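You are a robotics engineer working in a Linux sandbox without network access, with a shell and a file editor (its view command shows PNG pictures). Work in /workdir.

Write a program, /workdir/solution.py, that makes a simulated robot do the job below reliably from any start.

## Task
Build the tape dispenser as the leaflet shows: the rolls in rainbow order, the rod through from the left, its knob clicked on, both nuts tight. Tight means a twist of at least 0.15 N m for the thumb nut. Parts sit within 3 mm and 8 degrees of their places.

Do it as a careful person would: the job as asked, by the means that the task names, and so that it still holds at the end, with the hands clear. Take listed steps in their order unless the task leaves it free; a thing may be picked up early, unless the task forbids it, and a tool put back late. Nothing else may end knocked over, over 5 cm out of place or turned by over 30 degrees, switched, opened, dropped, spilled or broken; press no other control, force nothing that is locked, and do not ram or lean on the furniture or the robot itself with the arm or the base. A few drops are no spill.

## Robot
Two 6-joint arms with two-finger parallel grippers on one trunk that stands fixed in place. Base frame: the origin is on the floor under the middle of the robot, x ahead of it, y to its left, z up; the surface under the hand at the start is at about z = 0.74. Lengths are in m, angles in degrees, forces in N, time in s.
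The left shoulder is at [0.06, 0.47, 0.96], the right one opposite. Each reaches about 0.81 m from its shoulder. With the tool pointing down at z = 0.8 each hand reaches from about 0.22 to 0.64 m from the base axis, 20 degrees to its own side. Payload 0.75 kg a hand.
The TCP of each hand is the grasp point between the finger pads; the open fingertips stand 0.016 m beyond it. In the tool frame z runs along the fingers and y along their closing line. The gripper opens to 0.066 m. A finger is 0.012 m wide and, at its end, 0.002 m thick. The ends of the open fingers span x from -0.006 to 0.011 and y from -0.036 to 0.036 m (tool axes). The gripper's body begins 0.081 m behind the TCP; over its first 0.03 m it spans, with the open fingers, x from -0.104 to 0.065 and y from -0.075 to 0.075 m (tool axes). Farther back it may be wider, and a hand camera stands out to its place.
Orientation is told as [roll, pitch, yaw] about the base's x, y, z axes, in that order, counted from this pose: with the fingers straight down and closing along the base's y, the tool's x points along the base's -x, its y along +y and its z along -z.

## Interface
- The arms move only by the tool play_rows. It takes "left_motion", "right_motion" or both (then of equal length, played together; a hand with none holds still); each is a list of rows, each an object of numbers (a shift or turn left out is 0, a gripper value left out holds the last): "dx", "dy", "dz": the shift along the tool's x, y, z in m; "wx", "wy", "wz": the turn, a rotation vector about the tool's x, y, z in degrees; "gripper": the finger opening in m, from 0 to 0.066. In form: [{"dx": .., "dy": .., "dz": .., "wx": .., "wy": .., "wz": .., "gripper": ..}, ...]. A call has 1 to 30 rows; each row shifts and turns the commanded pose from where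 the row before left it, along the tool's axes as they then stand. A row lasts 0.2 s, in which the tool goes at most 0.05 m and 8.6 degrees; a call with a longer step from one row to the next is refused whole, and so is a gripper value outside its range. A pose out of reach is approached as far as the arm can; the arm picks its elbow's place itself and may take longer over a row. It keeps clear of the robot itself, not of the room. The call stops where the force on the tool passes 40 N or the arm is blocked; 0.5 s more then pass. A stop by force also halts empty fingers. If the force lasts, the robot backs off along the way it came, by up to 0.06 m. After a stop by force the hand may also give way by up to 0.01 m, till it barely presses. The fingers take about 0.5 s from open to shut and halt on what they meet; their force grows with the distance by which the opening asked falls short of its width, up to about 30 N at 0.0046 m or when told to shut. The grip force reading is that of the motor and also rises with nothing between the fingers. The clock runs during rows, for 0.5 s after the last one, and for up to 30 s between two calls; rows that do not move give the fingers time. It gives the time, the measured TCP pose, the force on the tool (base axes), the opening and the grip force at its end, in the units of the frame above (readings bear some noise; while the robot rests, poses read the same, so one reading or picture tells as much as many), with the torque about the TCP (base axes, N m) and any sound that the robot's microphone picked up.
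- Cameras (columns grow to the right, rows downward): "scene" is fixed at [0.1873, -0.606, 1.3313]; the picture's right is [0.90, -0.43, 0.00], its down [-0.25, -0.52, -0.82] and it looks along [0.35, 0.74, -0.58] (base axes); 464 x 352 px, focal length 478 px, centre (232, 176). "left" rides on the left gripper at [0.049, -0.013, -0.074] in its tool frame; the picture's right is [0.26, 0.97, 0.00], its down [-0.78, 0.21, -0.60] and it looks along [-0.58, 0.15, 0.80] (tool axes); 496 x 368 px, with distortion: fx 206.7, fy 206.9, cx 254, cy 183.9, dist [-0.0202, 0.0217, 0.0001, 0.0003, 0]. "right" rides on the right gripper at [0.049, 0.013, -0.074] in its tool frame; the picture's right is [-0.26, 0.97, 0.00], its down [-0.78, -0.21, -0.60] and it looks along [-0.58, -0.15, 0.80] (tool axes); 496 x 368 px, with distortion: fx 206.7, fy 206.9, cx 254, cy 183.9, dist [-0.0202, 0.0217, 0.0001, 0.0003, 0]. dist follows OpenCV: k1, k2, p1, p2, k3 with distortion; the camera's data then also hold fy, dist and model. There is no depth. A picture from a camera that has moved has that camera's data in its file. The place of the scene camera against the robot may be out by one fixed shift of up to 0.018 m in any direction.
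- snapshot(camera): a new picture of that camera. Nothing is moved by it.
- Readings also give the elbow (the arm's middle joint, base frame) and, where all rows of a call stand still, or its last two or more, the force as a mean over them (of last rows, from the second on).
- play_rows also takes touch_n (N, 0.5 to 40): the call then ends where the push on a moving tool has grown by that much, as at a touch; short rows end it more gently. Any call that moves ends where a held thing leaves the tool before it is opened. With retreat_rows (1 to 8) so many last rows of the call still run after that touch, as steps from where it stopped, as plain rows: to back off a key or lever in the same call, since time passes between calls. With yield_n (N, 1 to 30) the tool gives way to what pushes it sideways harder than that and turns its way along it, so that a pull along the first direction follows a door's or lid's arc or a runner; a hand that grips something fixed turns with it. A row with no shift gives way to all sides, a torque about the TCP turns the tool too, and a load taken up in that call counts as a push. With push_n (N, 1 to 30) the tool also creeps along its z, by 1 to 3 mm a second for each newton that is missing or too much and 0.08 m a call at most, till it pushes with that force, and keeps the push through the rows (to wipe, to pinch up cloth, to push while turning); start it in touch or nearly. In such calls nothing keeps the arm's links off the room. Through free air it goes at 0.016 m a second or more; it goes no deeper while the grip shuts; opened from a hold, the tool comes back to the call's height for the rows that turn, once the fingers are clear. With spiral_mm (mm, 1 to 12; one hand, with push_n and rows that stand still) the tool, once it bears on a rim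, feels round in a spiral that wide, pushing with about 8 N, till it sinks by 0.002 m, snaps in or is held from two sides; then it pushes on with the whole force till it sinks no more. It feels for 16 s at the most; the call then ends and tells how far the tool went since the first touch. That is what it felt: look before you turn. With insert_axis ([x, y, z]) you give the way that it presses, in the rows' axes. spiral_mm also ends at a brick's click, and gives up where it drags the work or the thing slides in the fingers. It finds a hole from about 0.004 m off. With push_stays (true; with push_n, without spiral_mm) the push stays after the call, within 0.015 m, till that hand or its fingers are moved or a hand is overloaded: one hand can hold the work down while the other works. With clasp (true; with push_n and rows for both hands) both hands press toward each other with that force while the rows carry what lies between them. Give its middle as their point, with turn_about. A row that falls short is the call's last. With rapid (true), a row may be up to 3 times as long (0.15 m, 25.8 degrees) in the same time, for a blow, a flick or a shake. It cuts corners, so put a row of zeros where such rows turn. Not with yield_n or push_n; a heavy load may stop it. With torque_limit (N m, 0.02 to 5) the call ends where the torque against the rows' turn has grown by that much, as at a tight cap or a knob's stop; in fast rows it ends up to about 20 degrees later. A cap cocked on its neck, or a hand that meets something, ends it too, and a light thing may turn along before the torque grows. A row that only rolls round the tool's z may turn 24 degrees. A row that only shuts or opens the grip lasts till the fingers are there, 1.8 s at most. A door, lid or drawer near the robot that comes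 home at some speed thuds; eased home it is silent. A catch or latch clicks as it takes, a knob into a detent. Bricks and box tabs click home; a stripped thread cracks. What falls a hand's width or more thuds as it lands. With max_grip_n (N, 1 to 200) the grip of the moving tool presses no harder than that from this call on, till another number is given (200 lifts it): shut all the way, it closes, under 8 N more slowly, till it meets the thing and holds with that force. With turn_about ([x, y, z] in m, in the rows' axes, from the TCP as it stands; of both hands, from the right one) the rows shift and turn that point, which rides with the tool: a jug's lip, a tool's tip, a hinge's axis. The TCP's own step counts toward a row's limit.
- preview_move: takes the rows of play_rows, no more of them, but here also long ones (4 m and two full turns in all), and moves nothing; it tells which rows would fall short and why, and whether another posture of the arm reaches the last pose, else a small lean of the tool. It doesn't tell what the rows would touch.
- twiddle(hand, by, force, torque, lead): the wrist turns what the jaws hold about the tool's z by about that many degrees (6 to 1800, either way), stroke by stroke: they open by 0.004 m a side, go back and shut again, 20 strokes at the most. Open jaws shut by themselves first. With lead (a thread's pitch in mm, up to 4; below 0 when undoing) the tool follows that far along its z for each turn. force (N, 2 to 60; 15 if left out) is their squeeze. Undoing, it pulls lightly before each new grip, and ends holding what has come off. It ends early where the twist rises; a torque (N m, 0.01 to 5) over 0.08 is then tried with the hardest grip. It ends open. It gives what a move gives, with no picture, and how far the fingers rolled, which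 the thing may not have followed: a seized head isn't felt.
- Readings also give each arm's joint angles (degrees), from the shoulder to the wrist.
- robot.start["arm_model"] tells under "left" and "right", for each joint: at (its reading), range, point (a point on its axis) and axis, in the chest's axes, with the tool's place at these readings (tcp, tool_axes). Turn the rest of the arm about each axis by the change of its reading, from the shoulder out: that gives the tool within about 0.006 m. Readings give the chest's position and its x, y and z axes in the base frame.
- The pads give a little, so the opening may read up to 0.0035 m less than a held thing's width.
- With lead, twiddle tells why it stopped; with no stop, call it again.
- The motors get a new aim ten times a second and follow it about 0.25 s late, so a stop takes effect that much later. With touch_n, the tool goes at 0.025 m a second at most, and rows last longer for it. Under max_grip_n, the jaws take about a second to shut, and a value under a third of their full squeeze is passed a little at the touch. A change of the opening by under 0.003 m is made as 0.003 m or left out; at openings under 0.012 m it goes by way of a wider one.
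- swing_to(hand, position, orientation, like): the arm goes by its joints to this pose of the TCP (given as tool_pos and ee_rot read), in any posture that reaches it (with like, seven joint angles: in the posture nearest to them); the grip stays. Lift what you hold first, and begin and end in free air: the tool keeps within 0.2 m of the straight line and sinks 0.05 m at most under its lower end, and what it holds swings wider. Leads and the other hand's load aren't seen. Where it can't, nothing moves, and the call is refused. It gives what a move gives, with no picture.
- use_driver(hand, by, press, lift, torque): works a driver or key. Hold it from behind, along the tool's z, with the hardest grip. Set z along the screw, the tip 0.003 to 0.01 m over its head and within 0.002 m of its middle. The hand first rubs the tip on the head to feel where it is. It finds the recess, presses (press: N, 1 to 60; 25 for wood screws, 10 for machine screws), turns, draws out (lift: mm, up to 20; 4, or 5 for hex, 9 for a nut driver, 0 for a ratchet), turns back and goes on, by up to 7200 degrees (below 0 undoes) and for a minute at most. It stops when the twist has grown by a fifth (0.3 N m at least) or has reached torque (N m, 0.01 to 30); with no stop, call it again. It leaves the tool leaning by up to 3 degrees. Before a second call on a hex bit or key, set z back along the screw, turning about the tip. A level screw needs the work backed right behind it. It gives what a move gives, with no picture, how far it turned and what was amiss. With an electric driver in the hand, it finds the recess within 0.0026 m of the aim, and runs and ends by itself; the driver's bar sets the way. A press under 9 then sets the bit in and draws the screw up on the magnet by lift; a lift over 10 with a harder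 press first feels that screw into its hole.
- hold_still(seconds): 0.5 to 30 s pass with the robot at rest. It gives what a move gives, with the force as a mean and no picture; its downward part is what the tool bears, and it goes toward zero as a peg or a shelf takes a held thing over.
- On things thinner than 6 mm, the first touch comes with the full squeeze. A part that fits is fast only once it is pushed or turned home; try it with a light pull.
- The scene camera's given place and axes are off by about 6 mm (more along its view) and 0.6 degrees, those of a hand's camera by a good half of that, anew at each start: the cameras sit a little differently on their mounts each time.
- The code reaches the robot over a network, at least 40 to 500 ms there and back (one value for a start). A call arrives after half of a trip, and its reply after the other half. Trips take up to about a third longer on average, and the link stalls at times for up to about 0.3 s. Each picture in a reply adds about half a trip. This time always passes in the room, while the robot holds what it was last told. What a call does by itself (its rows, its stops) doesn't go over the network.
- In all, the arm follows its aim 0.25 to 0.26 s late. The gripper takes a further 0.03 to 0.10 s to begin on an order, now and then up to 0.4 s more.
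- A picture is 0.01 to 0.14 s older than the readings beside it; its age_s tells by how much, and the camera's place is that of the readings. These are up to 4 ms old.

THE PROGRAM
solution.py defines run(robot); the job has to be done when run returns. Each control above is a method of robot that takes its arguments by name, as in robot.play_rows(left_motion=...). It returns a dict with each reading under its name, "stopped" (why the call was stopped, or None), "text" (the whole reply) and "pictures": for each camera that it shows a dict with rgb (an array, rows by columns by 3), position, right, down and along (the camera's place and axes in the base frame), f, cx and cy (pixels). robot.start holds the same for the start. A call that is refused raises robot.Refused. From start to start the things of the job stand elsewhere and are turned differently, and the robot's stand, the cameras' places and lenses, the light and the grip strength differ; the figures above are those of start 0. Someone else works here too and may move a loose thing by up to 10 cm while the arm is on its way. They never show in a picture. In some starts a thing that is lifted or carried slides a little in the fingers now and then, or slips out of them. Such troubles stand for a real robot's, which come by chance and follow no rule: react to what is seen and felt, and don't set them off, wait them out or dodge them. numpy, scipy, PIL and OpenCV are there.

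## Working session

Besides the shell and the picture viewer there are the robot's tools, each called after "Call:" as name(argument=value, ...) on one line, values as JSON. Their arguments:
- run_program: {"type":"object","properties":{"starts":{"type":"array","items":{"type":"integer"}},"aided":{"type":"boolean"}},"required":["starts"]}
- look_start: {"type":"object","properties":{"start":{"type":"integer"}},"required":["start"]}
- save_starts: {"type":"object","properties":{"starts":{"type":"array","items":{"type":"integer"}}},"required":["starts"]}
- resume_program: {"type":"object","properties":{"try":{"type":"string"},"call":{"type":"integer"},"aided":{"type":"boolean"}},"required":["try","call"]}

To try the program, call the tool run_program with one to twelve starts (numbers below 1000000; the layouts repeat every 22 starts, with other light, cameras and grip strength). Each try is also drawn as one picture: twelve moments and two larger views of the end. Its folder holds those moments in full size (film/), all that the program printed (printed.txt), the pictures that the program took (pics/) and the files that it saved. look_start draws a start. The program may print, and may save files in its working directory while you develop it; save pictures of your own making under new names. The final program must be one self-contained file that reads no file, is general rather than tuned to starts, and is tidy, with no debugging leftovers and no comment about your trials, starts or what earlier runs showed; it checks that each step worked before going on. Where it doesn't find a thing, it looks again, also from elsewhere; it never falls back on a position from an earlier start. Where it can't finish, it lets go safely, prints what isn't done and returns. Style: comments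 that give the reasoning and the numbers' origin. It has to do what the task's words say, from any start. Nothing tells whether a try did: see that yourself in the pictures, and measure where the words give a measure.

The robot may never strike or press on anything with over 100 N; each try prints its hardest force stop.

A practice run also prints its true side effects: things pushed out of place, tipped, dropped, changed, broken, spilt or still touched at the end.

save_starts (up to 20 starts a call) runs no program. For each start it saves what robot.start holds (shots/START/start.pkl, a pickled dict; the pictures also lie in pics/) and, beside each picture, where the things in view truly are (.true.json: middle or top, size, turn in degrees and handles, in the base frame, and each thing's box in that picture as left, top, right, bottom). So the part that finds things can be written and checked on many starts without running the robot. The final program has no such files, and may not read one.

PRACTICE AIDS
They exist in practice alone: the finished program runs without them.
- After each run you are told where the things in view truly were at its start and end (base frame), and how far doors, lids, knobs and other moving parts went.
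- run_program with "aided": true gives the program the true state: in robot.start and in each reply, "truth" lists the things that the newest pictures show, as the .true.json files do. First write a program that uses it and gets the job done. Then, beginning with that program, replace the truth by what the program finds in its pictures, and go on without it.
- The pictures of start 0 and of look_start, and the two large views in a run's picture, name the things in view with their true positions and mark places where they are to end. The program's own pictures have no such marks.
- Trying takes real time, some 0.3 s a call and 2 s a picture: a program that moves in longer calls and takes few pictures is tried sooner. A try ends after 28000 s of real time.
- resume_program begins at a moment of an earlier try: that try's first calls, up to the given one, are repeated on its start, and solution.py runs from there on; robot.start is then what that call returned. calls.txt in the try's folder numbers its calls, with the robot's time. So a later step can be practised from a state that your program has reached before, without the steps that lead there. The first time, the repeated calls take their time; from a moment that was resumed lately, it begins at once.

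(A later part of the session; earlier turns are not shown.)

```bash
cd /workdir && cat src/40_plan.py src/47_station.py
```

```text
# ---------------------------------------------------------------------------- planning

# The joints' ranges, less a margin. A straighter elbow reads its own friction as a force stop,
# and near a straight wrist the two rolling joints would have to race.
LOWEST = np.array([-60, -70, 38, -150, 10, -168])
HIGHEST = np.array([120, 68.3, 165, 150, 121, 168])
STEEPEST = 58.0  # the hand's body meets the table if the tool leans farther
PLAY = 9 * MM    # the jaws open this much wider than what they are to take
DETOUR = 5.0     # the cost of putting a thing down on the way to take it anew
PARK = np.array([5.0, -25, 120, 0, 80, 0])  # drawn back beside the work, where an arm neither hides nor hinders


def gaps(solids, obstacles, enough):
    """Least distance, up to enough, from each of a stack of placings of some solids to the obstacles."""
    least = np.full(len(solids[0][1]), enough)
    others = [(hull, inv(pose), carry(pose, hull.centre[None])[0]) for shape, pose in obstacles for hull in shape.hulls]
    for shape, poses in solids:
        for hull in shape.hulls:
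            centres = carry(poses, hull.centre[None])
            apart = norm(centres - np.reshape([each[2] for each in others], (-1, 3))) - [each[0].radius for each in others]
            for k in np.flatnonzero(apart.min(0) < hull.radius + enough):
                other, back, _ = others[k]
                near = np.flatnonzero((apart[:, k] < hull.radius + least) & (least > 0))
                near = near[other.parted(hull, back @ poses[near]) < least[near]]
                near = near[hull.parted(other, inv(back @ poses[near])) < least[near]]
                if len(near):
                    least[near] = np.minimum(least[near], other.gap(hull, back @ poses[near]))
    return least


def tilt_of(tools):
    return np.degrees(np.arccos(np.clip(-tools[..., 2, 2], -1, 1)))


def stretch_cost(shoulder, elbow):
    cost = (np.maximum(72 - elbow, 0) / 20) ** 2 + (np.maximum(50 - elbow, 0) / 5) ** 2
    return np.where((elbow < LOWEST[2]) | (shoulder > HIGHEST[1]), UNABLE, cost)


def posture_cost(joints):
    wrist = (np.maximum(30 - joints[..., 4], 0) / 15) ** 2 + (joints[..., 3] / 110) ** 2 + (joints[..., 5] / 250) ** 2
    outside = ((joints < LOWEST) | (joints > HIGHEST)).any(-1)
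    return stretch_cost(joints[..., 1], joints[..., 2]) + wrist + UNABLE * outside


def lean_cost(tools):
    # Jaws that do not close level press the thing on its support, and the lower finger soon meets that.
    return (tilt_of(tools) / 55) ** 2 + (tools[..., 2, 1] / 0.45) ** 2


def holds(kind, pose):
    """All tool poses from above that hold a thing lying so, with the number of each one's grasp and a cost for leaning."""
    tools = combine(pose, SYMMETRY[kind], GRASPS[kind].poses)
    rows = np.flatnonzero((tilt_of(tools) < STEEPEST) & (np.abs(tools[:, 2, 1]) < 0.6))
    return tools[rows], rows % len(GRASPS[kind].poses), lean_cost(tools[rows])


def released(kind, seat):
    """Where a thing is let go: plates slide the last bit, which leaves the fingers room beside the rolls."""
    return mm(z=4 if kind in PLATES else 0.5) @ seat.pose


def least_by(numbers, costs, count):
    """The least cost (last axis) for each number below count."""
    return np.stack([costs[..., numbers == k].min(-1, initial=UNABLE) for k in range(count)], -1)


class Planner:
    """Chooses grasps, ways and places to look from. It moves nothing."""

    def __init__(self, world):
        self.world = world
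        self.arms = world.arms

    def other(self, arm):
        return self.arms[arm is self.arms[0]]

    def standing(self, but=()):
        """Solids of the things that no hand holds, but for some and what rides on them."""
        return [(thing.shape, thing.pose) for thing in self.world.things
                if not {thing, thing.parent} & {*but, *self.arms}]

    def room(self, arm, joints, width, but=(), rival=(), loaded=False):
        """The room around a hand for each row of joints, in mm as they count for a finger, up to 10: to known things, and to clutter.

        The hand's body swings farther and is known less well, so it needs more. The robot itself
        keeps its arms apart, so the rival's solids need the most.
        """
        solids, obstacles = arm.solids(joints, width), self.standing(but) + [(BEAM, EYE)]
        fine = solids[:2] + [(thing.shape, solids[2][1] @ thing.local)
                             for thing in self.world.things if loaded and thing.parent is arm]
        rooms, heights = [gaps(fine, obstacles, 10 * MM), gaps(solids[2:], obstacles, 25 * MM) / 2.5], []
        if rival:
            rooms.append((gaps(fine + solids[2:], rival, 45 * MM) - 15 * MM) / 3)
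        for group, floor, share in ((fine, TABLE - 6 * MM, 1), (solids[2:], TABLE, 0.4)):
            points = np.hstack([carry(poses, hull.points[::3]) for shape, poses in group for hull in shape.hulls])
            rooms.append((points[..., 2].min(1) - floor) * share)
            heights.append((points[..., 2] - self.world.clutter.height(points)).min(1))
        # The clutter's heights are upper bounds, so reaching into them is costly but not ruled out.
        return np.array([np.min(rooms, 0) / MM, np.interp(np.min(heights, 0) / MM, (-40, 0, 12), (1.2, 4, 10))])

    def price(self, arm, tools, widths, costs=0.0, **around):
        """The cost of putting the tool in each pose with its fingers so wide."""
        joints = arm.joints_for(tools)
        costs = costs + posture_cost(joints)
        able = np.flatnonzero(costs < UNABLE)
        if len(able):
            room, over = self.room(arm, joints[able], np.broadcast_to(widths, costs.shape)[able], **around)
            costs[able] += UNABLE * (room < 0.3) + (np.maximum(6 - room, 0) / 2.2) ** 2 + (np.maximum(7 - over, 0) / 1.5) ** 2
        return costs

    def handling(self, arm, thing, pose, play, wanted=None, rival=()):
        """For each grasp: the cost of the best tool pose on a thing lying so, and that pose. play is the opening to spare."""
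        grasps = GRASPS[thing.kind]
        tools, numbers, costs = holds(thing.kind, pose)
        if wanted is not None:
            costs[~wanted[numbers]] = UNABLE
        costs = self.price(arm, tools, grasps.widths[numbers] + play, costs, but=[thing], rival=rival)
        best = np.tile(EYE, (len(grasps.poses), 1, 1))
        for row in np.argsort(-costs):
            best[numbers[row]] = tools[row]
        return least_by(numbers, costs, len(grasps.poses)), best

    def rough(self, arm, kind, local, carriers):
        """The same from reach alone, for a thing that rides on each of a stack of level carriers."""
        tools, numbers, costs = holds(kind, local)
        wrists = carry(inv(arm.root) @ carriers, tools[:, :3, 3] - HAND * tools[:, :3, 2])
        costs = costs + stretch_cost(*arm.reach(wrists)[1:])
        # How far the low parts of the hand reach back toward the beam depends on the carrier's heading alone.
        hand = np.hstack([carry(tools, np.vstack([hull.corners for hull in arm.palm.hulls])),
                          carry(tools, mm(0, (-40, 40), -45)[:, :3, 3])])
        headings, which = np.unique(carriers[:, 0, :3], axis=0, return_inverse=True)
        back = np.where(hand[..., 2:] + carriers[0, 2, 3] < BEAM_Z * MM, hand @ headings.T, np.inf).min(1).T[which]
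        costs = costs + UNABLE * (carriers[:, :1, 3] + back < (BEAM_X + 10) * MM)
        return least_by(numbers, costs, len(GRASPS[kind].poses))

    def takes(self, thing):
        """For each arm, the cost and the tool pose of each grasp. After mishaps, chance brings other grasps to the fore."""
        takes = {arm: self.handling(arm, thing, thing.pose, PLAY) for arm in self.arms}
        return {arm: (costs + self.world.random.uniform(0, 2 * max(thing.mishaps - 1, 0), len(costs)), tools)
                for arm, (costs, tools) in takes.items()}

    def puts(self, thing, seat):
        """For each arm that may fill a seat on the base, the cost of doing so with each grasp."""
        puts = {}
        for arm in self.arms:
            puts[arm] = self.handling(arm, thing, released(thing.kind, seat), PLAY / 3)[0] + GRASPS[thing.kind].costs
            if thing.kind == "rod":
                puts[arm] += self.handling(arm, thing, seat.pose @ mm(RUN_UP["rod"]), 0)[0]
            if thing.kind == "knob":  # the other hand has to back the rod
                rod = self.world.all("rod")[0]
                puts[arm] += (self.handling(self.other(arm), rod, rod.pose, PLAY)[0] + GRASPS["rod"].costs).min()
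        return puts

    def pairing(self, things, seats):
        """Which of some like parts goes to which seat next.

        The hardest pair comes first, while there are still free seats in which to hand it over.
        """
        takes, puts = [self.takes(thing) for thing in things], [self.puts(things[0], seat) for seat in seats]
        costs = np.array([[min(min((take[arm][0] + put[arm]).min() for arm in put),
                               2 * DETOUR + min(take[arm][0].min() for arm in put) + min(each.min() for each in put.values()))
                           for put in puts] for take in takes])
        row, column = max(zip(*linear_sum_assignment(costs)), key=lambda pair: costs[pair] * (costs[pair] < UNABLE))
        return things[row], seats[column]

    def transfer(self, thing, seat):
        """The next carry of a thing toward its seat.

        Returns the whole cost, the arm, the tool's pose on the thing, its width there, and where to put it.
        That is None if the thing can be taken but not set down squarely.
        """
        grasps, takes, puts = GRASPS[thing.kind], self.takes(thing), self.puts(thing, seat)

        def cheapest(onward, place):
            arm = min(onward, key=lambda arm: (takes[arm][0] + onward[arm]).min())
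            costs = takes[arm][0] + onward[arm]
            return costs.min(), arm, takes[arm][1][costs.argmin()], grasps.widths[costs.argmin()], place

        best = cheapest(puts, seat)
        if best[0] < min(take[0].min() for take in takes.values()) + min(put.min() for put in puts.values()) + DETOUR + 1:
            return best
        places, guesses = self.stopovers(thing), []
        for place in places:
            there = {arm: self.rough(arm, thing.kind, place.pose, EYE[None])[0] for arm in self.arms}
            guesses.append(min((takes[arm][0] + there[arm]).min() for arm in takes)
                           + min((there[arm] + puts[arm]).min() for arm in puts) + DETOUR)
        order = np.argsort(guesses)
        for k in [k for k in order if places[k].carrier][:8] + [k for k in order if not places[k].carrier][:12]:
            if guesses[k] < min(best[0] - 1, UNABLE):
                pose = places[k].pose
                later = min((self.handling(arm, thing, pose, PLAY, puts[arm] < UNABLE)[0] + puts[arm]).min() for arm in puts)
                first = {arm: self.handling(arm, thing, pose, PLAY / 3, takes[arm][0] < UNABLE)[0] + later + DETOUR
                         for arm in takes}
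                best = min(best, cheapest(first, places[k]), key=lambda option: option[0])
        return best if best[0] < UNABLE else cheapest(dict.fromkeys(self.arms, min(put.min() for put in puts.values())), None)

    def setting(self, thing, places):
        """The cheapest of some places for a thing as it is held: the cost, the place, and the turn of its symmetry."""
        arm, turns = thing.parent, combine(SYMMETRY[thing.kind])
        tools = combine([released(thing.kind, place) for place in places], inv(thing.local @ turns))
        costs = self.price(arm, tools, arm.width + PLAY / 3, lean_cost(tools), but=[thing])
        return costs.min(), places[costs.argmin() // len(turns)], turns[costs.argmin() % len(turns)]

    def stopovers(self, thing):
        """Where a thing can wait for another grasp: on the mat, where plates and rolls have to lie flat, or those in free seats."""
        thin = thing.kind in PLATES + ["roll"]
        poses = self.free_spots(thing, RESTS[thing.kind][:1 if thin else None], np.arange(0, 360, 360 if thing.kind == "roll" else 20))
        return thin * free_seats(self.world, thing.kind) + [Seat(None, pose) for pose in self.world.random.permutation(poses)[:400]]

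    def free_spots(self, thing, rests, yaws, margin=0.025):
        """Poses for a thing on the bare mat, with a margin to everything else."""
        x, y = np.mgrid[0.24:0.62:0.03, -0.3:0.3:0.03].reshape(2, -1)
        poses = combine(shift(np.c_[x, y, 0 * x + TABLE]), turn(Z, yaws), rests)
        outline = np.vstack([hull.points[::4] for hull in thing.shape.hulls[:2]])
        poses = poses[self.world.clutter.distance(carry(poses, outline)).min(1) > margin]
        return poses[gaps([(thing.shape, poses)], self.standing([thing]), margin) >= margin] if len(poses) else poses

    def detours(self, arm, goal):
        """The joints at the corners of ever wider ways to a goal: straight, over the top, and round by some point."""
        ends, random = np.array([arm.joints, arm.joints_for(goal)]), self.world.random
        for k, height in enumerate([0, 0.09, 0.13, 0.18, 0.24, 0.32, *random.uniform(0.05, 0.2, 40)]):
            over = np.array([arm.pose, goal])
            over[:, 2, 3] = np.maximum(over[:, 2, 3], TABLE + height)
            corners = arm.joints_for(over)
            if k > 5:
                corners = np.insert(corners, 1, random.normal(dot(random.dirichlet((1, 1, 1), 6), np.c_[corners.T, PARK]), 15), 0)
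            yield [ends[0], *np.clip(corners, np.minimum(LOWEST, ends.min(0)), np.maximum(HIGHEST, ends.max(0))), ends[1]]

    def route(self, arm, goal):
        """Joints along a way to the goal that keeps clear of everything, as low as it can be; or None."""
        rival, best = self.other(arm).solids(self.other(arm).joints, self.other(arm).width), (np.inf, None)
        for stops in self.detours(arm, goal):
            if len(stops) > 4 and best[0] < 4:
                break
            path = np.vstack([np.linspace(a, b, int(np.abs((b - a) / (1, 1, 1, 3, 3, 5)).max()) + 2)
                              for a, b in zip(stops, stops[1:])])
            room = self.room(arm, path, arm.width, rival=rival, loaded=True).min(0)
            places = arm.pose_at(path)[:, :3, 3]
            # Near a tight start or goal the way may be as tight as they are.
            need = np.min([room[end] - 1 + norm(places - places[end]) / MM / 8 for end in (0, -1)], 0)
            lack = (np.minimum(need, 9.5) - room).max()
            if lack <= 0:
                return path
            if lack < best[0] and room.min() > min(room[0], room[-1], 4) - 1:
                best = lack, path
        return best[1]

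    def viewpoints(self, arm, targets, rival, unlike, across):
        """Tool poses, best first, from which a hand's camera sees the target points.

        They keep clear of the rival's solids, differ from its sight line, and look across the direction that matters most.
        """
        centre, distance = targets.mean(0), 0.15
        ahead = np.degrees(np.arctan2(*(centre - arm.shoulder)[1::-1]))
        tools = combine(shift(centre), turn(Z, ahead + np.array([-35, 0, 35])), turn(Y, (0, -25, -50)), TOOL_DOWN,
                        turn(Z, np.arange(0, 360, 30)))
        # This sight line passes just beyond the open fingertips, where they hide nothing.
        sight = arm.mount[:3, :3] @ unit(Z - 0.25 * Y)
        reaches = distance * np.array([1, 1.3, 1.8])
        tools = combine(tools, shift(-arm.mount[:3, 3] - np.outer(reaches, sight)))
        joints, eyes = arm.joints_for(tools), (tools @ arm.mount)[:, :3, 3]
        costs = 3 * np.log(norm(eyes - centre) / distance) + np.abs(joints - arm.joints).sum(1) / 400
        costs += 3 * np.maximum(unit(centre - eyes) @ unlike, 0) ** 4 + 4 * (unit(centre - eyes) @ across) ** 2
        near = [thing for thing in self.world.things if norm(thing.pose[:3, 3] - centre) < 12 * MM]
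        for target in targets:
            hidden = np.zeros(len(tools), bool)
            for shape, pose in [*rival, *self.standing(near), (BEAM, EYE)]:
                for hull in shape.hulls:
                    hidden |= hull.blocks(carry(inv(pose), target[None])[0], carry(inv(pose), eyes), -1 * MM)
            costs += hidden * 6 / len(targets)
        first = np.argsort(costs + posture_cost(joints))[:120]
        costs = self.price(arm, tools[first], WIDE, costs[first], rival=rival)
        order = np.argsort(costs)
        return tools[first[order[costs[order] < 12]]]
# ---------------------------------------------------------------------------- where to build

class Station:
    """Chooses where the base is to stand, and the way to slide it there.

    The rod needs 0.2 m of free run before one end and the knob a hand at the other, so the base
    can seldom stay as it lies. Its poses are a grid of 10 mm and 10 degrees through the present one.
    """

    STEP = np.array([0.01, 0.01, 10])

    def __init__(self, planner):
        self.planner, self.world, self.arms = planner, planner.world, planner.arms
        self.base = self.world.all("base")[0]
        pose = self.base.pose
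        here = np.r_[pose[:2, 3], np.degrees(np.arctan2(pose[1, 0], pose[0, 0]))]
        low, high = (np.rint((np.r_[corner, here[2]] - here) / self.STEP).astype(int) for corner in ((0.24, -0.3), (0.54, 0.16)))
        low, high = np.minimum(low, (0, 0, -24)), np.maximum(high, (0, 0, 24))
        self.numbers = np.arange(np.prod(high - low + 1), dtype=np.int32).reshape(high - low + 1)
        self.places = here + (np.indices(self.numbers.shape).reshape(3, -1).T + low) * self.STEP
        self.start = self.numbers[tuple(-low)]
        others = Clutter(tops_of([thing for thing in self.world.things if self.base not in (thing, thing.parent)]))
        outline = np.unique(self.base.shape.hulls[0].points * (1, 1, 0), axis=0)
        self.room, self.margin = np.zeros((2, len(self.places)))
        for part in np.array_split(self.numbers.ravel(), 40):
            points = carry(self.poses(self.places[part]), outline)
            self.room[part], self.margin[part] = (each.distance(points).min(1) / MM for each in (others, self.world.clutter))
            self.room[part] = np.minimum(self.room[part], points[..., 0].min(1) / MM - BEAM_X + 15)

    @staticmethod
    def poses(places):
        return shift(np.insert(places[:, :2], 2, TABLE, 1)) @ turn(Z, places[:, 2])

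    def ways(self):
        """The cost of sliding the base to each pose, and the pose that comes before it on the way."""
        toll = 1 + (np.maximum(22 - self.room, 0) / 5) ** 2 + (np.maximum(12 - self.margin, 0) / 4) ** 2
        toll[self.room < min(self.room[self.start], 7)] = UNABLE
        for part in np.array_split(np.flatnonzero(toll < UNABLE), 8):
            toll[part] += np.min([self.planner.rough(arm, "base", EYE, self.poses(self.places[part])).min(1) for arm in self.arms], 0)
        links = []
        for step in list(itertools.product((-1, 0, 1), repeat=3))[:13]:
            a, b = (self.numbers[tuple(slice(k * side > 0, -1 if k * side < 0 else None) for k in step)].ravel() for side in (1, -1))
            free = toll[a] + toll[b] < UNABLE
            links.append(((toll[a] + toll[b])[free] / 2 * norm(np.array(step) * (1, 1, 1.5)), a[free], b[free]))
        costs, a, b = (np.concatenate(each) for each in zip(*links))
        return csgraph.dijkstra(csr_matrix((costs, (a, b)), (len(toll),) * 2), False, self.start, True)

    @cached_property
    def takes(self):
        """The cost of each grasp on each part as it lies now."""
        return {(arm, thing): np.minimum(self.planner.handling(arm, thing, thing.pose, PLAY)[0], 30)
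                for arm in self.arms for thing in self.world.things if thing.kind not in CARRIERS}

    def effort(self, bases):
        """A rough cost of all the work with the base in each of these poses."""
        world, planner, takes = self.world, self.planner, self.takes

        def puts(kind, local):
            return {arm: planner.rough(arm, kind, local, bases) + GRASPS[kind].costs for arm in self.arms}

        def fitting(thing, put, detour=DETOUR + 2):
            take = min(takes[arm, thing].min() for arm in self.arms)
            return np.min([np.minimum((takes[arm, thing] + put[arm]).min(1), take + detour + put[arm].min(1)) for arm in put], 0)

        def handover(put):
            return sum(each.min(-1) for each in put.values())

        total = sum(fitting(roll, puts("roll", SEATS["roll", "base"][roll.number])) for roll in world.all("roll"))
        total += sum(fitting(bar, puts("bar", SEATS["bar", "base"][0])) for bar in world.all("bar"))
        for kind in PLATES:
            plates = sorted(world.all(kind), key=lambda plate: plate.pose[1, 3])
            slots = [puts(kind, local) for local in SEATS[kind, "base"]]
            shared = min((sum(takes[arm, plate].min() for arm in self.arms) for plate in plates), default=UNABLE)
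            detour = DETOUR + np.minimum(shared, np.min([handover(slot) for slot in slots], 0))
            total += np.min([sum(fitting(*pair, detour) for pair in zip(plates[::way], slots)) for way in (1, -1)], 0)
        # The rod and the knob are pressed together between the two hands.
        home, out = (puts("rod", SEATS["rod", "base"][0] @ mm(x)) for x in (0, RUN_UP["rod"]))
        knob = puts("knob", SEATS["knob", "base"][0])
        total += np.min([fitting(world.all("rod")[0], {first: 2 * home[first] + out[first]})
                         + fitting(world.all("knob")[0], {second: 2 * knob[second]})
                         for first, second in itertools.permutations(self.arms)], 0)
        for wrists in np.swapaxes(carry(bases, SEATS["nut", "base"][:, :3, 3] + (HAND + FINGERTIP * MM) * Z), 0, 1):
            total += 3 * np.min([stretch_cost(*arm.reach(carry(inv(arm.root), wrists))[1:]) for arm in self.arms], 0)
        # The rod passes over the racks, which are empty by then.
        heights = np.maximum(tops_of(world.all("rest", "bar", "knob")), world.clutter.heights)
        run = carry(bases, mm(np.r_[-310:-100:15, 100:150:15], AXIS_Y)[:, :3, 3])
        return total + (np.maximum(40 - Clutter(heights * (heights > 18)).distance(run).min(1) / MM, 0) / 5) ** 2

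    def best_way(self, goal=None):
        """Poses along the way to the best place, or to the given one."""
        costs, before = self.ways()
        able = np.flatnonzero(np.isfinite(costs))
        if goal is None:
            able = able[(self.room[able] > 10) & (self.margin[able] > 4)]
            able = np.r_[self.start, self.world.random.permutation(able)[:6000]]
            effort = np.concatenate([self.effort(self.poses(self.places[part])) for part in np.array_split(able, len(able) // 800 + 1)])
            scores = effort + costs[able] / 50 + (np.maximum(25 - self.room[able], 0) / 8) ** 2 + DETOUR * (able != self.start)
            trace("station", self.places[able[scores.argmin()]], "effort", effort[scores.argmin()], "way", costs[able[scores.argmin()]])
        else:
            poses = self.poses(self.places[able])
            scores = norm(poses[:, :3, 3] - goal[:3, 3]) / MM + angle_between(poses, goal) + costs[able] / 1000
        way = [able[scores.argmin()]]
        while way[0] != self.start:
            way.insert(0, before[way[0]])
        return self.poses(gaussian_filter1d(np.repeat(self.places[[way[0], *way, way[-1]]], 3, 0), 3, 0, mode="nearest"))
```

```bash
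cd /workdir && cat src/50_motion.py src/55_handle.py
```

```text
# ---------------------------------------------------------------------------- motion

# A joint that is made to move at all stops about this far from where it should.
SCATTER = np.array([0.04, 0.2, 0.12, 0.07, 0.08, 0.1])
BLOCKED = 18.0  # N upward; friction alone reads half of this
EMPTY = 0.3 * MM  # shut jaws read less than this
STIFFNESS = np.array([2.2, 3.0, 3.5, 1.7, 1.7, 0.5])  # N m for each degree that a command leads its joint
LONGEST_ROW = spread(48, 8.4)[[0, 3]]


class Rig:
    """Moves the arms to where they are really meant to be, in spite of their friction and sag."""

    def __init__(self, robot):
        self.robot = robot
        self.world = World(robot.start)
        self.arms = self.world.arms
        self.sounds = ""

    def call(self, name, **arguments):
        reply = getattr(self.robot, name)(**arguments)
        for arm in self.arms:
            arm.update(reply)
        self.sounds += str(reply.get("heard") or "")
        return reply

    def swing(self, arm, joints):
        """Go by the robot's own planner. Rows count from the commanded pose, which is known from here on."""
        command = arm.forward(joints + arm.lag(joints)[0])
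        turned = Rotation.from_matrix((command @ TOOL_DOWN)[:3, :3]).as_euler("xyz", degrees=True)
        with suppress(self.robot.Refused):
            reply = self.call("swing_to", hand=arm.name, position=command[:3, 3].tolist(), orientation=turned.tolist(),
                              like=np.insert(joints, 2, 0).tolist())
            arm.command, arm.in_step = command, not reply["stopped"]

    def snapshot(self, arm):
        picture = Picture(self.robot.snapshot(camera=arm.name)["pictures"][arm.name], arm, self.arms)
        trace_picture(self, picture)
        return picture

    def play(self, commands, width=None, **options):
        """Send joint commands, one a row, to one arm or both."""
        count = max(len(joints) for joints in commands.values())
        poses = np.stack([np.r_[[arm.command], arm.forward(joints[np.minimum(np.arange(count), len(joints) - 1)])]
                          for arm, joints in commands.items()], 1)
        steps = []
        for moves in inv(poses[:-1]) @ poses[1:]:
            parts = int(max((norm(twist_of(move).reshape(2, 3)) / LONGEST_ROW).max() for move in moves)) + 1
            stops = np.stack([blend(EYE, move, np.linspace(0, 1, parts + 1)) for move in moves], 1)
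            steps.extend(inv(stops[:-1]) @ stops[1:])
        for first in range(0, len(steps), 30):
            motions = {}
            for k, arm in enumerate(commands):
                rows = motions[arm.name + "_motion"] = []
                for step in steps[first:first + 30]:
                    numbers = (twist_of(step[k]) / spread(1000, 1)).round(8).tolist()
                    rows.append(dict(zip(("dx", "dy", "dz", "wx", "wy", "wz"), numbers)))
                    arm.command = arm.command @ step[k]
                if width is not None:
                    rows[0]["gripper"] = float(width)
            reply = self.call("play_rows", **motions, **options)
            if reply["stopped"] or "out of reach" in reply["text"]:
                for arm in commands:
                    arm.command, arm.in_step = arm.forward(arm.joints + arm.lag(arm.joints)[0]), False
                break
        for arm in self.arms:
            thing = self.world.load(arm)
            if thing and arm.width < EMPTY:
                self.world.forget(thing)
                raise Trouble(f"the {thing.name} has left the fingers")
        return reply

    def lead(self, arm, path):
        """Commands that make the joints follow a path: each is pulled ahead the way it has to go."""
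        sag, friction = arm.lag(arm.joints)
        pull = np.clip((arm.inverse(arm.command) - arm.joints - sag) / friction, -0.5, 0.5)
        commands, passed = [], arm.joints
        for joints in path:
            going = np.abs(joints - passed) > 0.015
            pull = np.where(going, np.sign(joints - passed), pull)
            passed = np.where(going, joints, passed)
            sag, friction = arm.lag(joints)
            commands.append(joints + sag + pull * friction)
        return np.array(commands)

    def follow(self, arm, path, free=False, **options):
        """Follow joints that are a row apart. What a move through free air falls short trims the sag."""
        before = arm.joints
        reply = self.play({arm: self.lead(arm, path)}, **options)
        if free and arm.in_step:
            arm.trim = arm.trim + 0.12 * np.clip(path[-1] - arm.joints, -0.4, 0.4) * (np.abs(path[-1] - before) > 0.5)
        return reply

    def pace(self, arm, path, speed):
        """Joints a row apart along a dense path, at up to this speed (mm a second) and easing out."""
        poses = arm.forward(path)
        lengths = np.maximum(norm(np.diff(poses[:, :3, 3], axis=0)) / MM, 4.5 * angle_between(poses[:-1], poses[1:]))
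        lengths = np.r_[0, np.cumsum(lengths + 1e-6)]
        shares = np.linspace(0, 1, int(1.25 * lengths[-1] / (0.2 * speed)) + 3)[1:]
        marks = lengths[-1] * np.r_[0.6 * shares + 0.4 * np.sin(shares * np.pi / 2) ** 2, 1]
        return np.stack([np.interp(marks, lengths, joint) for joint in path.T], -1)

    def go(self, arm, path, speed, **options):
        return self.follow(arm, self.pace(arm, path, speed), **options)

    def glide(self, arm, stops, speed, **options):
        """Go straight to a tool pose, or from each of a stack of them to the next."""
        stops = [arm.pose, *np.reshape(stops, (-1, 4, 4))]
        poses = np.vstack([blend(a, b, np.linspace(0, 1, 30)) for a, b in zip(stops, stops[1:])])
        return self.go(arm, arm.joints_for(poses), speed, **options)

    def press(self, forces, poses=None):
        """Let hands bear on what they hold with these forces; they are to stay where they are, or in the given poses."""
        commands = {}
        for arm, force in forces.items():
            joints = arm.joints_for(poses[arm]) if poses else arm.joints
            sag, friction = arm.lag(joints)
            lead = arm.levers(joints, TIPS) @ force / STIFFNESS
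            commands[arm] = np.linspace(arm.inverse(arm.command), joints + sag + lead + np.clip(lead, -friction, friction), 5)[1:]
        return self.play(commands)

    def grip(self, arm, width, **options):
        return self.call("play_rows", **{arm.name + "_motion": [{"gripper": float(width)}]}, **options)

    def settle(self, arm, goal, frame, limits, rounds=4):
        """Bring a frame that rides on the tool within limits (a twist in its axes) of where the goal puts it.

        Each joint that is moved adds its scatter, so only those are moved that pay their way.
        """
        choices = np.array(list(itertools.product((0, 1), repeat=6)))[1:]
        for _ in range(rounds):
            back = inv(arm.pose @ frame)
            miss = twist_of(back @ goal @ frame) / limits
            if np.abs(miss).max() < 1:
                return True
            if arm.force[2] > BLOCKED:
                break
            slopes = np.array([twist_of(back @ pose @ frame) for pose in arm.pose_at(arm.joints + 0.01 * np.eye(6))])
            slopes = slopes.T / 0.01 / limits[:, None] * choices[:, None]
            steps = np.linalg.pinv(slopes) @ miss
            expected = norm(dot(slopes, steps[:, None]) - miss) ** 2 + ((slopes * SCATTER) ** 2).sum((1, 2))
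            self.follow(arm, arm.joints + np.outer((0.5, 1, 1), steps[expected.argmin()]))
        return False
# ---------------------------------------------------------------------------- looking, taking and putting

# Where the left hand looks from, 0.18 m up; the right one mirrors it. Each is x, y, the lean away
# from the shoulder, the lean sideways and the roll. The varied wrist postures tell the joints' errors apart.
SURVEY = [(0.55, 0.1, 20, 0, -135), (0.4, 0.1, 40, 0, -135), (0.3, 0.1, -15, 0, -45), (0.3, 0.3, 20, -25, -45),
          (0.4, 0.3, -15, -25, 0), (0.5, 0.3, -15, 25, 90), (0.5, 0.4, 0, 0, 90), (0.55, 0.0, 40, 0, 135),
          (0.55, 0.2, 20, 25, 135), (0.4, 0.2, 40, 25, 135)]


def raised(tool, millimetres):
    """A tool pose raised without the jaws brushing against what lies between them."""
    return shift((Z - tool[2, 1] * tool[:3, 1]) / max(1 - tool[2, 1] ** 2, 0.6) * millimetres * MM) @ tool


def above(tool):
    """A tool pose raised till the fingertips clear everything of the kit."""
    return mm(z=max(15, 58 - ((tool @ TIPS)[2, 3] - TABLE) / MM)) @ raised(tool, 20)


class Worker(Rig):
    """What is done alike for all parts."""

    def __init__(self, robot):
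        super().__init__(robot)
        self.planner = Planner(self.world)
        self.surveys = 0

    def travel(self, arm, goal, ask=True):
        """Go round everything to a tool pose; the other arm is asked to make way if it is free."""
        rival = self.planner.other(arm)
        for attempt in range(8):
            path = self.planner.route(arm, goal)
            crowded = self.planner.room(arm, arm.joints_for(goal[None]), arm.width, self.world.things,
                                        rival.solids(rival.joints, rival.width)).min() < 1
            if (path is None or crowded) and ask and not self.world.load(rival):
                if self.planner.route(rival, rival.pose_at(PARK)) is None:
                    self.park(arm, ask=False)
                self.park(rival, ask=False)
                path = self.planner.route(arm, goal)
            if path is None:
                raise Trouble(f"the {arm.name} hand finds no clear way")
            if not self.go(arm, path, 50 if attempt else 100 if self.world.load(arm) else 150, free=True)["stopped"]:
                if not arm.in_step:
                    self.swing(arm, path[-1])
                return
            if arm.joints[2] > 48:  # only a stretched arm mistakes its friction for a collision
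                break
        raise Trouble(f"the {arm.name} arm is stopped on its way")

    def park(self, arm, ask=True):
        if np.abs(arm.joints - PARK).max() > 4:
            self.travel(arm, arm.pose_at(PARK), ask)

    def survey(self):
        """Look over the table with the free hands, each time from a little elsewhere, and take stock."""
        left, pictures = self.arms[0], []
        for arm in self.arms:
            if not self.surveys:
                self.swing(arm, PARK)
            self.park(arm)
        for arm in itertools.filterfalse(self.world.load, self.arms):
            self.grip(arm, WIDE)
            for x, y, lean, side, roll in SURVEY:
                bearing = np.degrees(np.arctan2(y - left.shoulder[1], x - left.shoulder[0]))
                tool = (shift((x, y - 0.015 * (self.surveys % 3), TABLE + 0.18)) @ turn(Z, bearing) @ turn(Y, -lean)
                        @ turn(X, side) @ TOOL_DOWN @ turn(Z, roll * (1 - 0.3 * (self.surveys % 2))))
                self.go(arm, np.linspace(arm.joints, left.inverse(tool), 60), 170, free=True)
                pictures.append(self.snapshot(arm))
            self.go(arm, np.linspace(arm.joints, PARK, 60), 170, free=True)
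        if not self.world.things:
            self.world.tie(pictures)
        Search(self.world, pictures).take_stock()
        self.surveys += 1

    def look(self, arms, *things):
        """Measure where some things are, with the cameras as they stand."""
        things, pictures = [thing for thing in things if thing], [self.snapshot(arm) for arm in arms]
        for thing in things:
            if Search(self.world, pictures).track(thing) is False:
                raise Trouble(f"the {thing.name} is not seen where it was expected")
        trace_look(self, pictures, things)

    def watch(self, arm, targets, tools, across):
        """Bring the other hand to where it sees the target points, clear of this one here and in the given poses.

        Returns the hands whose cameras can be used.
        """
        observer = self.planner.other(arm)
        if self.world.load(observer):
            return [arm]
        rival = [solid for joints in (arm.joints, *map(arm.joints_for, tools)) for solid in arm.solids(joints, arm.width)]
        own = unit(targets.mean(0) - (arm.pose @ arm.mount)[:3, 3])
        for view in self.planner.viewpoints(observer, targets, rival, own, across)[:5]:
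            path = self.planner.route(observer, view)
            if path is not None and not self.go(observer, path, 150, free=True)["stopped"]:
                return self.arms
        self.park(observer, ask=False)
        return [arm]

    def take(self, arm, thing, tool, width):
        """Close a hand on a thing, with a look from just above it first."""
        grasp = inv(thing.pose) @ tool
        self.travel(arm, above(tool))
        for _ in range(3):
            self.look([arm], thing.parent, thing)
            tools, planned = combine(thing.pose, SYMMETRY[thing.kind], grasp), tool
            tool = tools[angle_between(tools, tool).argmin()]
            if norm(tool[:3, 3] - planned[:3, 3]) < 6 * MM:
                break
            self.glide(arm, above(tool), 60)
        self.descend(arm, thing, tool, width)
        self.close(arm, thing, tool, width)

    def descend(self, arm, thing, tool, width):
        """Bring the jaws round a thing; they are lined up just before they pass its top."""
        top = carry(thing.pose, thing.shape.hulls[0].corners)[:, 2].max()
        gate = raised(tool, np.clip((top - (tool @ TIPS)[2, 3]) / MM + 8, 8, 20))
        self.glide(arm, gate, 60, width=width + PLAY)
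        self.settle(arm, gate, TIPS, spread((2, 1.5, 3), 2))
        self.glide(arm, tool, 30)
        self.settle(arm, tool, TIPS, spread((1.2, 0.8, 1.2), 1.2))

    def close(self, arm, thing, tool, width):
        # The jaws draw the thing to their middle and square it up; along them it stays as it lay.
        miss = twist_of(inv(arm.pose @ TIPS) @ tool @ TIPS)
        self.grip(arm, 0, max_grip_n=12 if thing.kind == "roll" and width > 30 * MM else 200)  # more makes a roll oval
        trace("   grip", thing.name, f1(miss / spread(1, 1)), "width %.1f of %.0f" % (arm.width / MM, width / MM))
        if not max(width - 5 * MM, EMPTY) < arm.width < width + 3 * MM:
            self.let_go(arm, width + PLAY)
            raise Trouble(f"the jaws did not close on the {thing.name} as they should")
        local = TIPS @ screw(miss * (1, 0, 1, 0, 1, 0)) @ inv(tool @ TIPS) @ thing.pose
        if abs(local[1, 0]) > 0.9:
            local = TIPS @ screw(np.r_[0, 0, 0, np.cross(local[:3, 0] / local[1, 0], Y)]) @ inv(TIPS) @ local
        self.world.set(thing, arm.pose @ local, ANYHOW / 50, arm)

    def let_go(self, arm, width):
        """Open just enough to be free, rise, and only then open wide."""
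        self.grip(arm, width)
        self.glide(arm, [raised(arm.pose, 20), above(arm.pose)], 50)
        self.grip(arm, WIDE)

    def release(self, thing, seat, eyes):
        """Let go of a thing in its seat, and see where it has come to rest."""
        arm = thing.parent
        self.world.set(thing, seat.pose, ANYHOW / 50, seat.carrier)
        self.let_go(arm, arm.width + 6 * MM)
        neighbours = [other for other in self.world.all("roll") if 0 < norm(other.pose[:3, 3] - thing.pose[:3, 3]) < 30 * MM]
        self.look(eyes, seat.carrier, thing, *neighbours)
        trace("   rests", thing.name, f1(tw(inv(seat.pose) @ thing.pose)))

    def present(self, thing, seat, offset, spots, across=0 * X):
        """Carry a thing to an offset from its seat, and see some spots there from two sides. Returns the hands that see."""
        arm = thing.parent
        cost, _, turned = self.planner.setting(thing, [seat])
        if cost >= UNABLE:
            raise Trouble(f"the {thing.name} cannot be put in place as it is held")
        self.world.set(thing, thing.pose @ turned, ANYHOW / 50, arm)
        self.travel(arm, seat.pose @ offset @ inv(thing.local))
        onward = blend(arm.pose, seat.pose @ inv(thing.local), (0.5, 1))
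        eyes = self.watch(arm, carry(seat.pose, np.array(spots) * MM), onward, seat.pose[:3, :3] @ across)
        self.look(eyes, seat.carrier, thing)
        return eyes

    def move(self, thing, stops, speed=40.0):
        self.glide(thing.parent, stops @ inv(thing.local), speed)

    def line_up(self, thing, pose, point, limits):
        self.settle(thing.parent, pose @ inv(thing.local), thing.local @ point, limits)

    def feed(self, thing, seat, before, way, point, limits, eyes, yields=False, tries=12):
        """Bring a point of a held thing from a pose before an opening a way (mm) into it; both count from the seat.

        A move scatters by about as much as the parts have play, and the forces are lost in the arm's
        friction. So it tries gently, tells from the way gone whether it is in, and else backs off and
        tries again. yields says that the carrier or the grip may give instead, which only a look shows.
        """
        ahead, aim = unit(way), EYE

        def gone():
            return (inv(seat.pose) @ thing.pose @ point - before @ point)[:3, 3] / MM

        for attempt in range(tries):
            # A short run-up has the joints' friction acting the way it will in the push.
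            self.move(thing, seat.pose @ shift(np.outer((-5 * MM, 0)[attempt == 0:], ahead)) @ aim @ before)
            if attempt % 3 == 0:
                self.look(eyes, seat.carrier, thing)
            if norm(gone()) > 9:
                break
            self.line_up(thing, seat.pose @ aim @ before, point, limits)
            trace("   feed", attempt, "aim", f1(aim[:3, 3] / MM), "start", f1(gone()))
            self.move(thing, shift(seat.pose[:3, :3] @ (way - gone() @ ahead * ahead) * MM) @ thing.pose, 12)
            if yields:
                self.look(eyes, seat.carrier, thing)
            trace("      gone", f1(gone()), f1(thing.parent.force))
            if (way - gone()) @ ahead < 3.3 and skew(thing.kind, thing.pose, seat.pose @ before) < 8:
                return True
            # The pictures may be out by as much as the play, too, so later tries spread round the aim.
            aim = shift(np.cross(ahead, np.cross(self.world.random.normal(size=3) * limits[:3], ahead)) * min(attempt / 3, 1.5))
        return False
```

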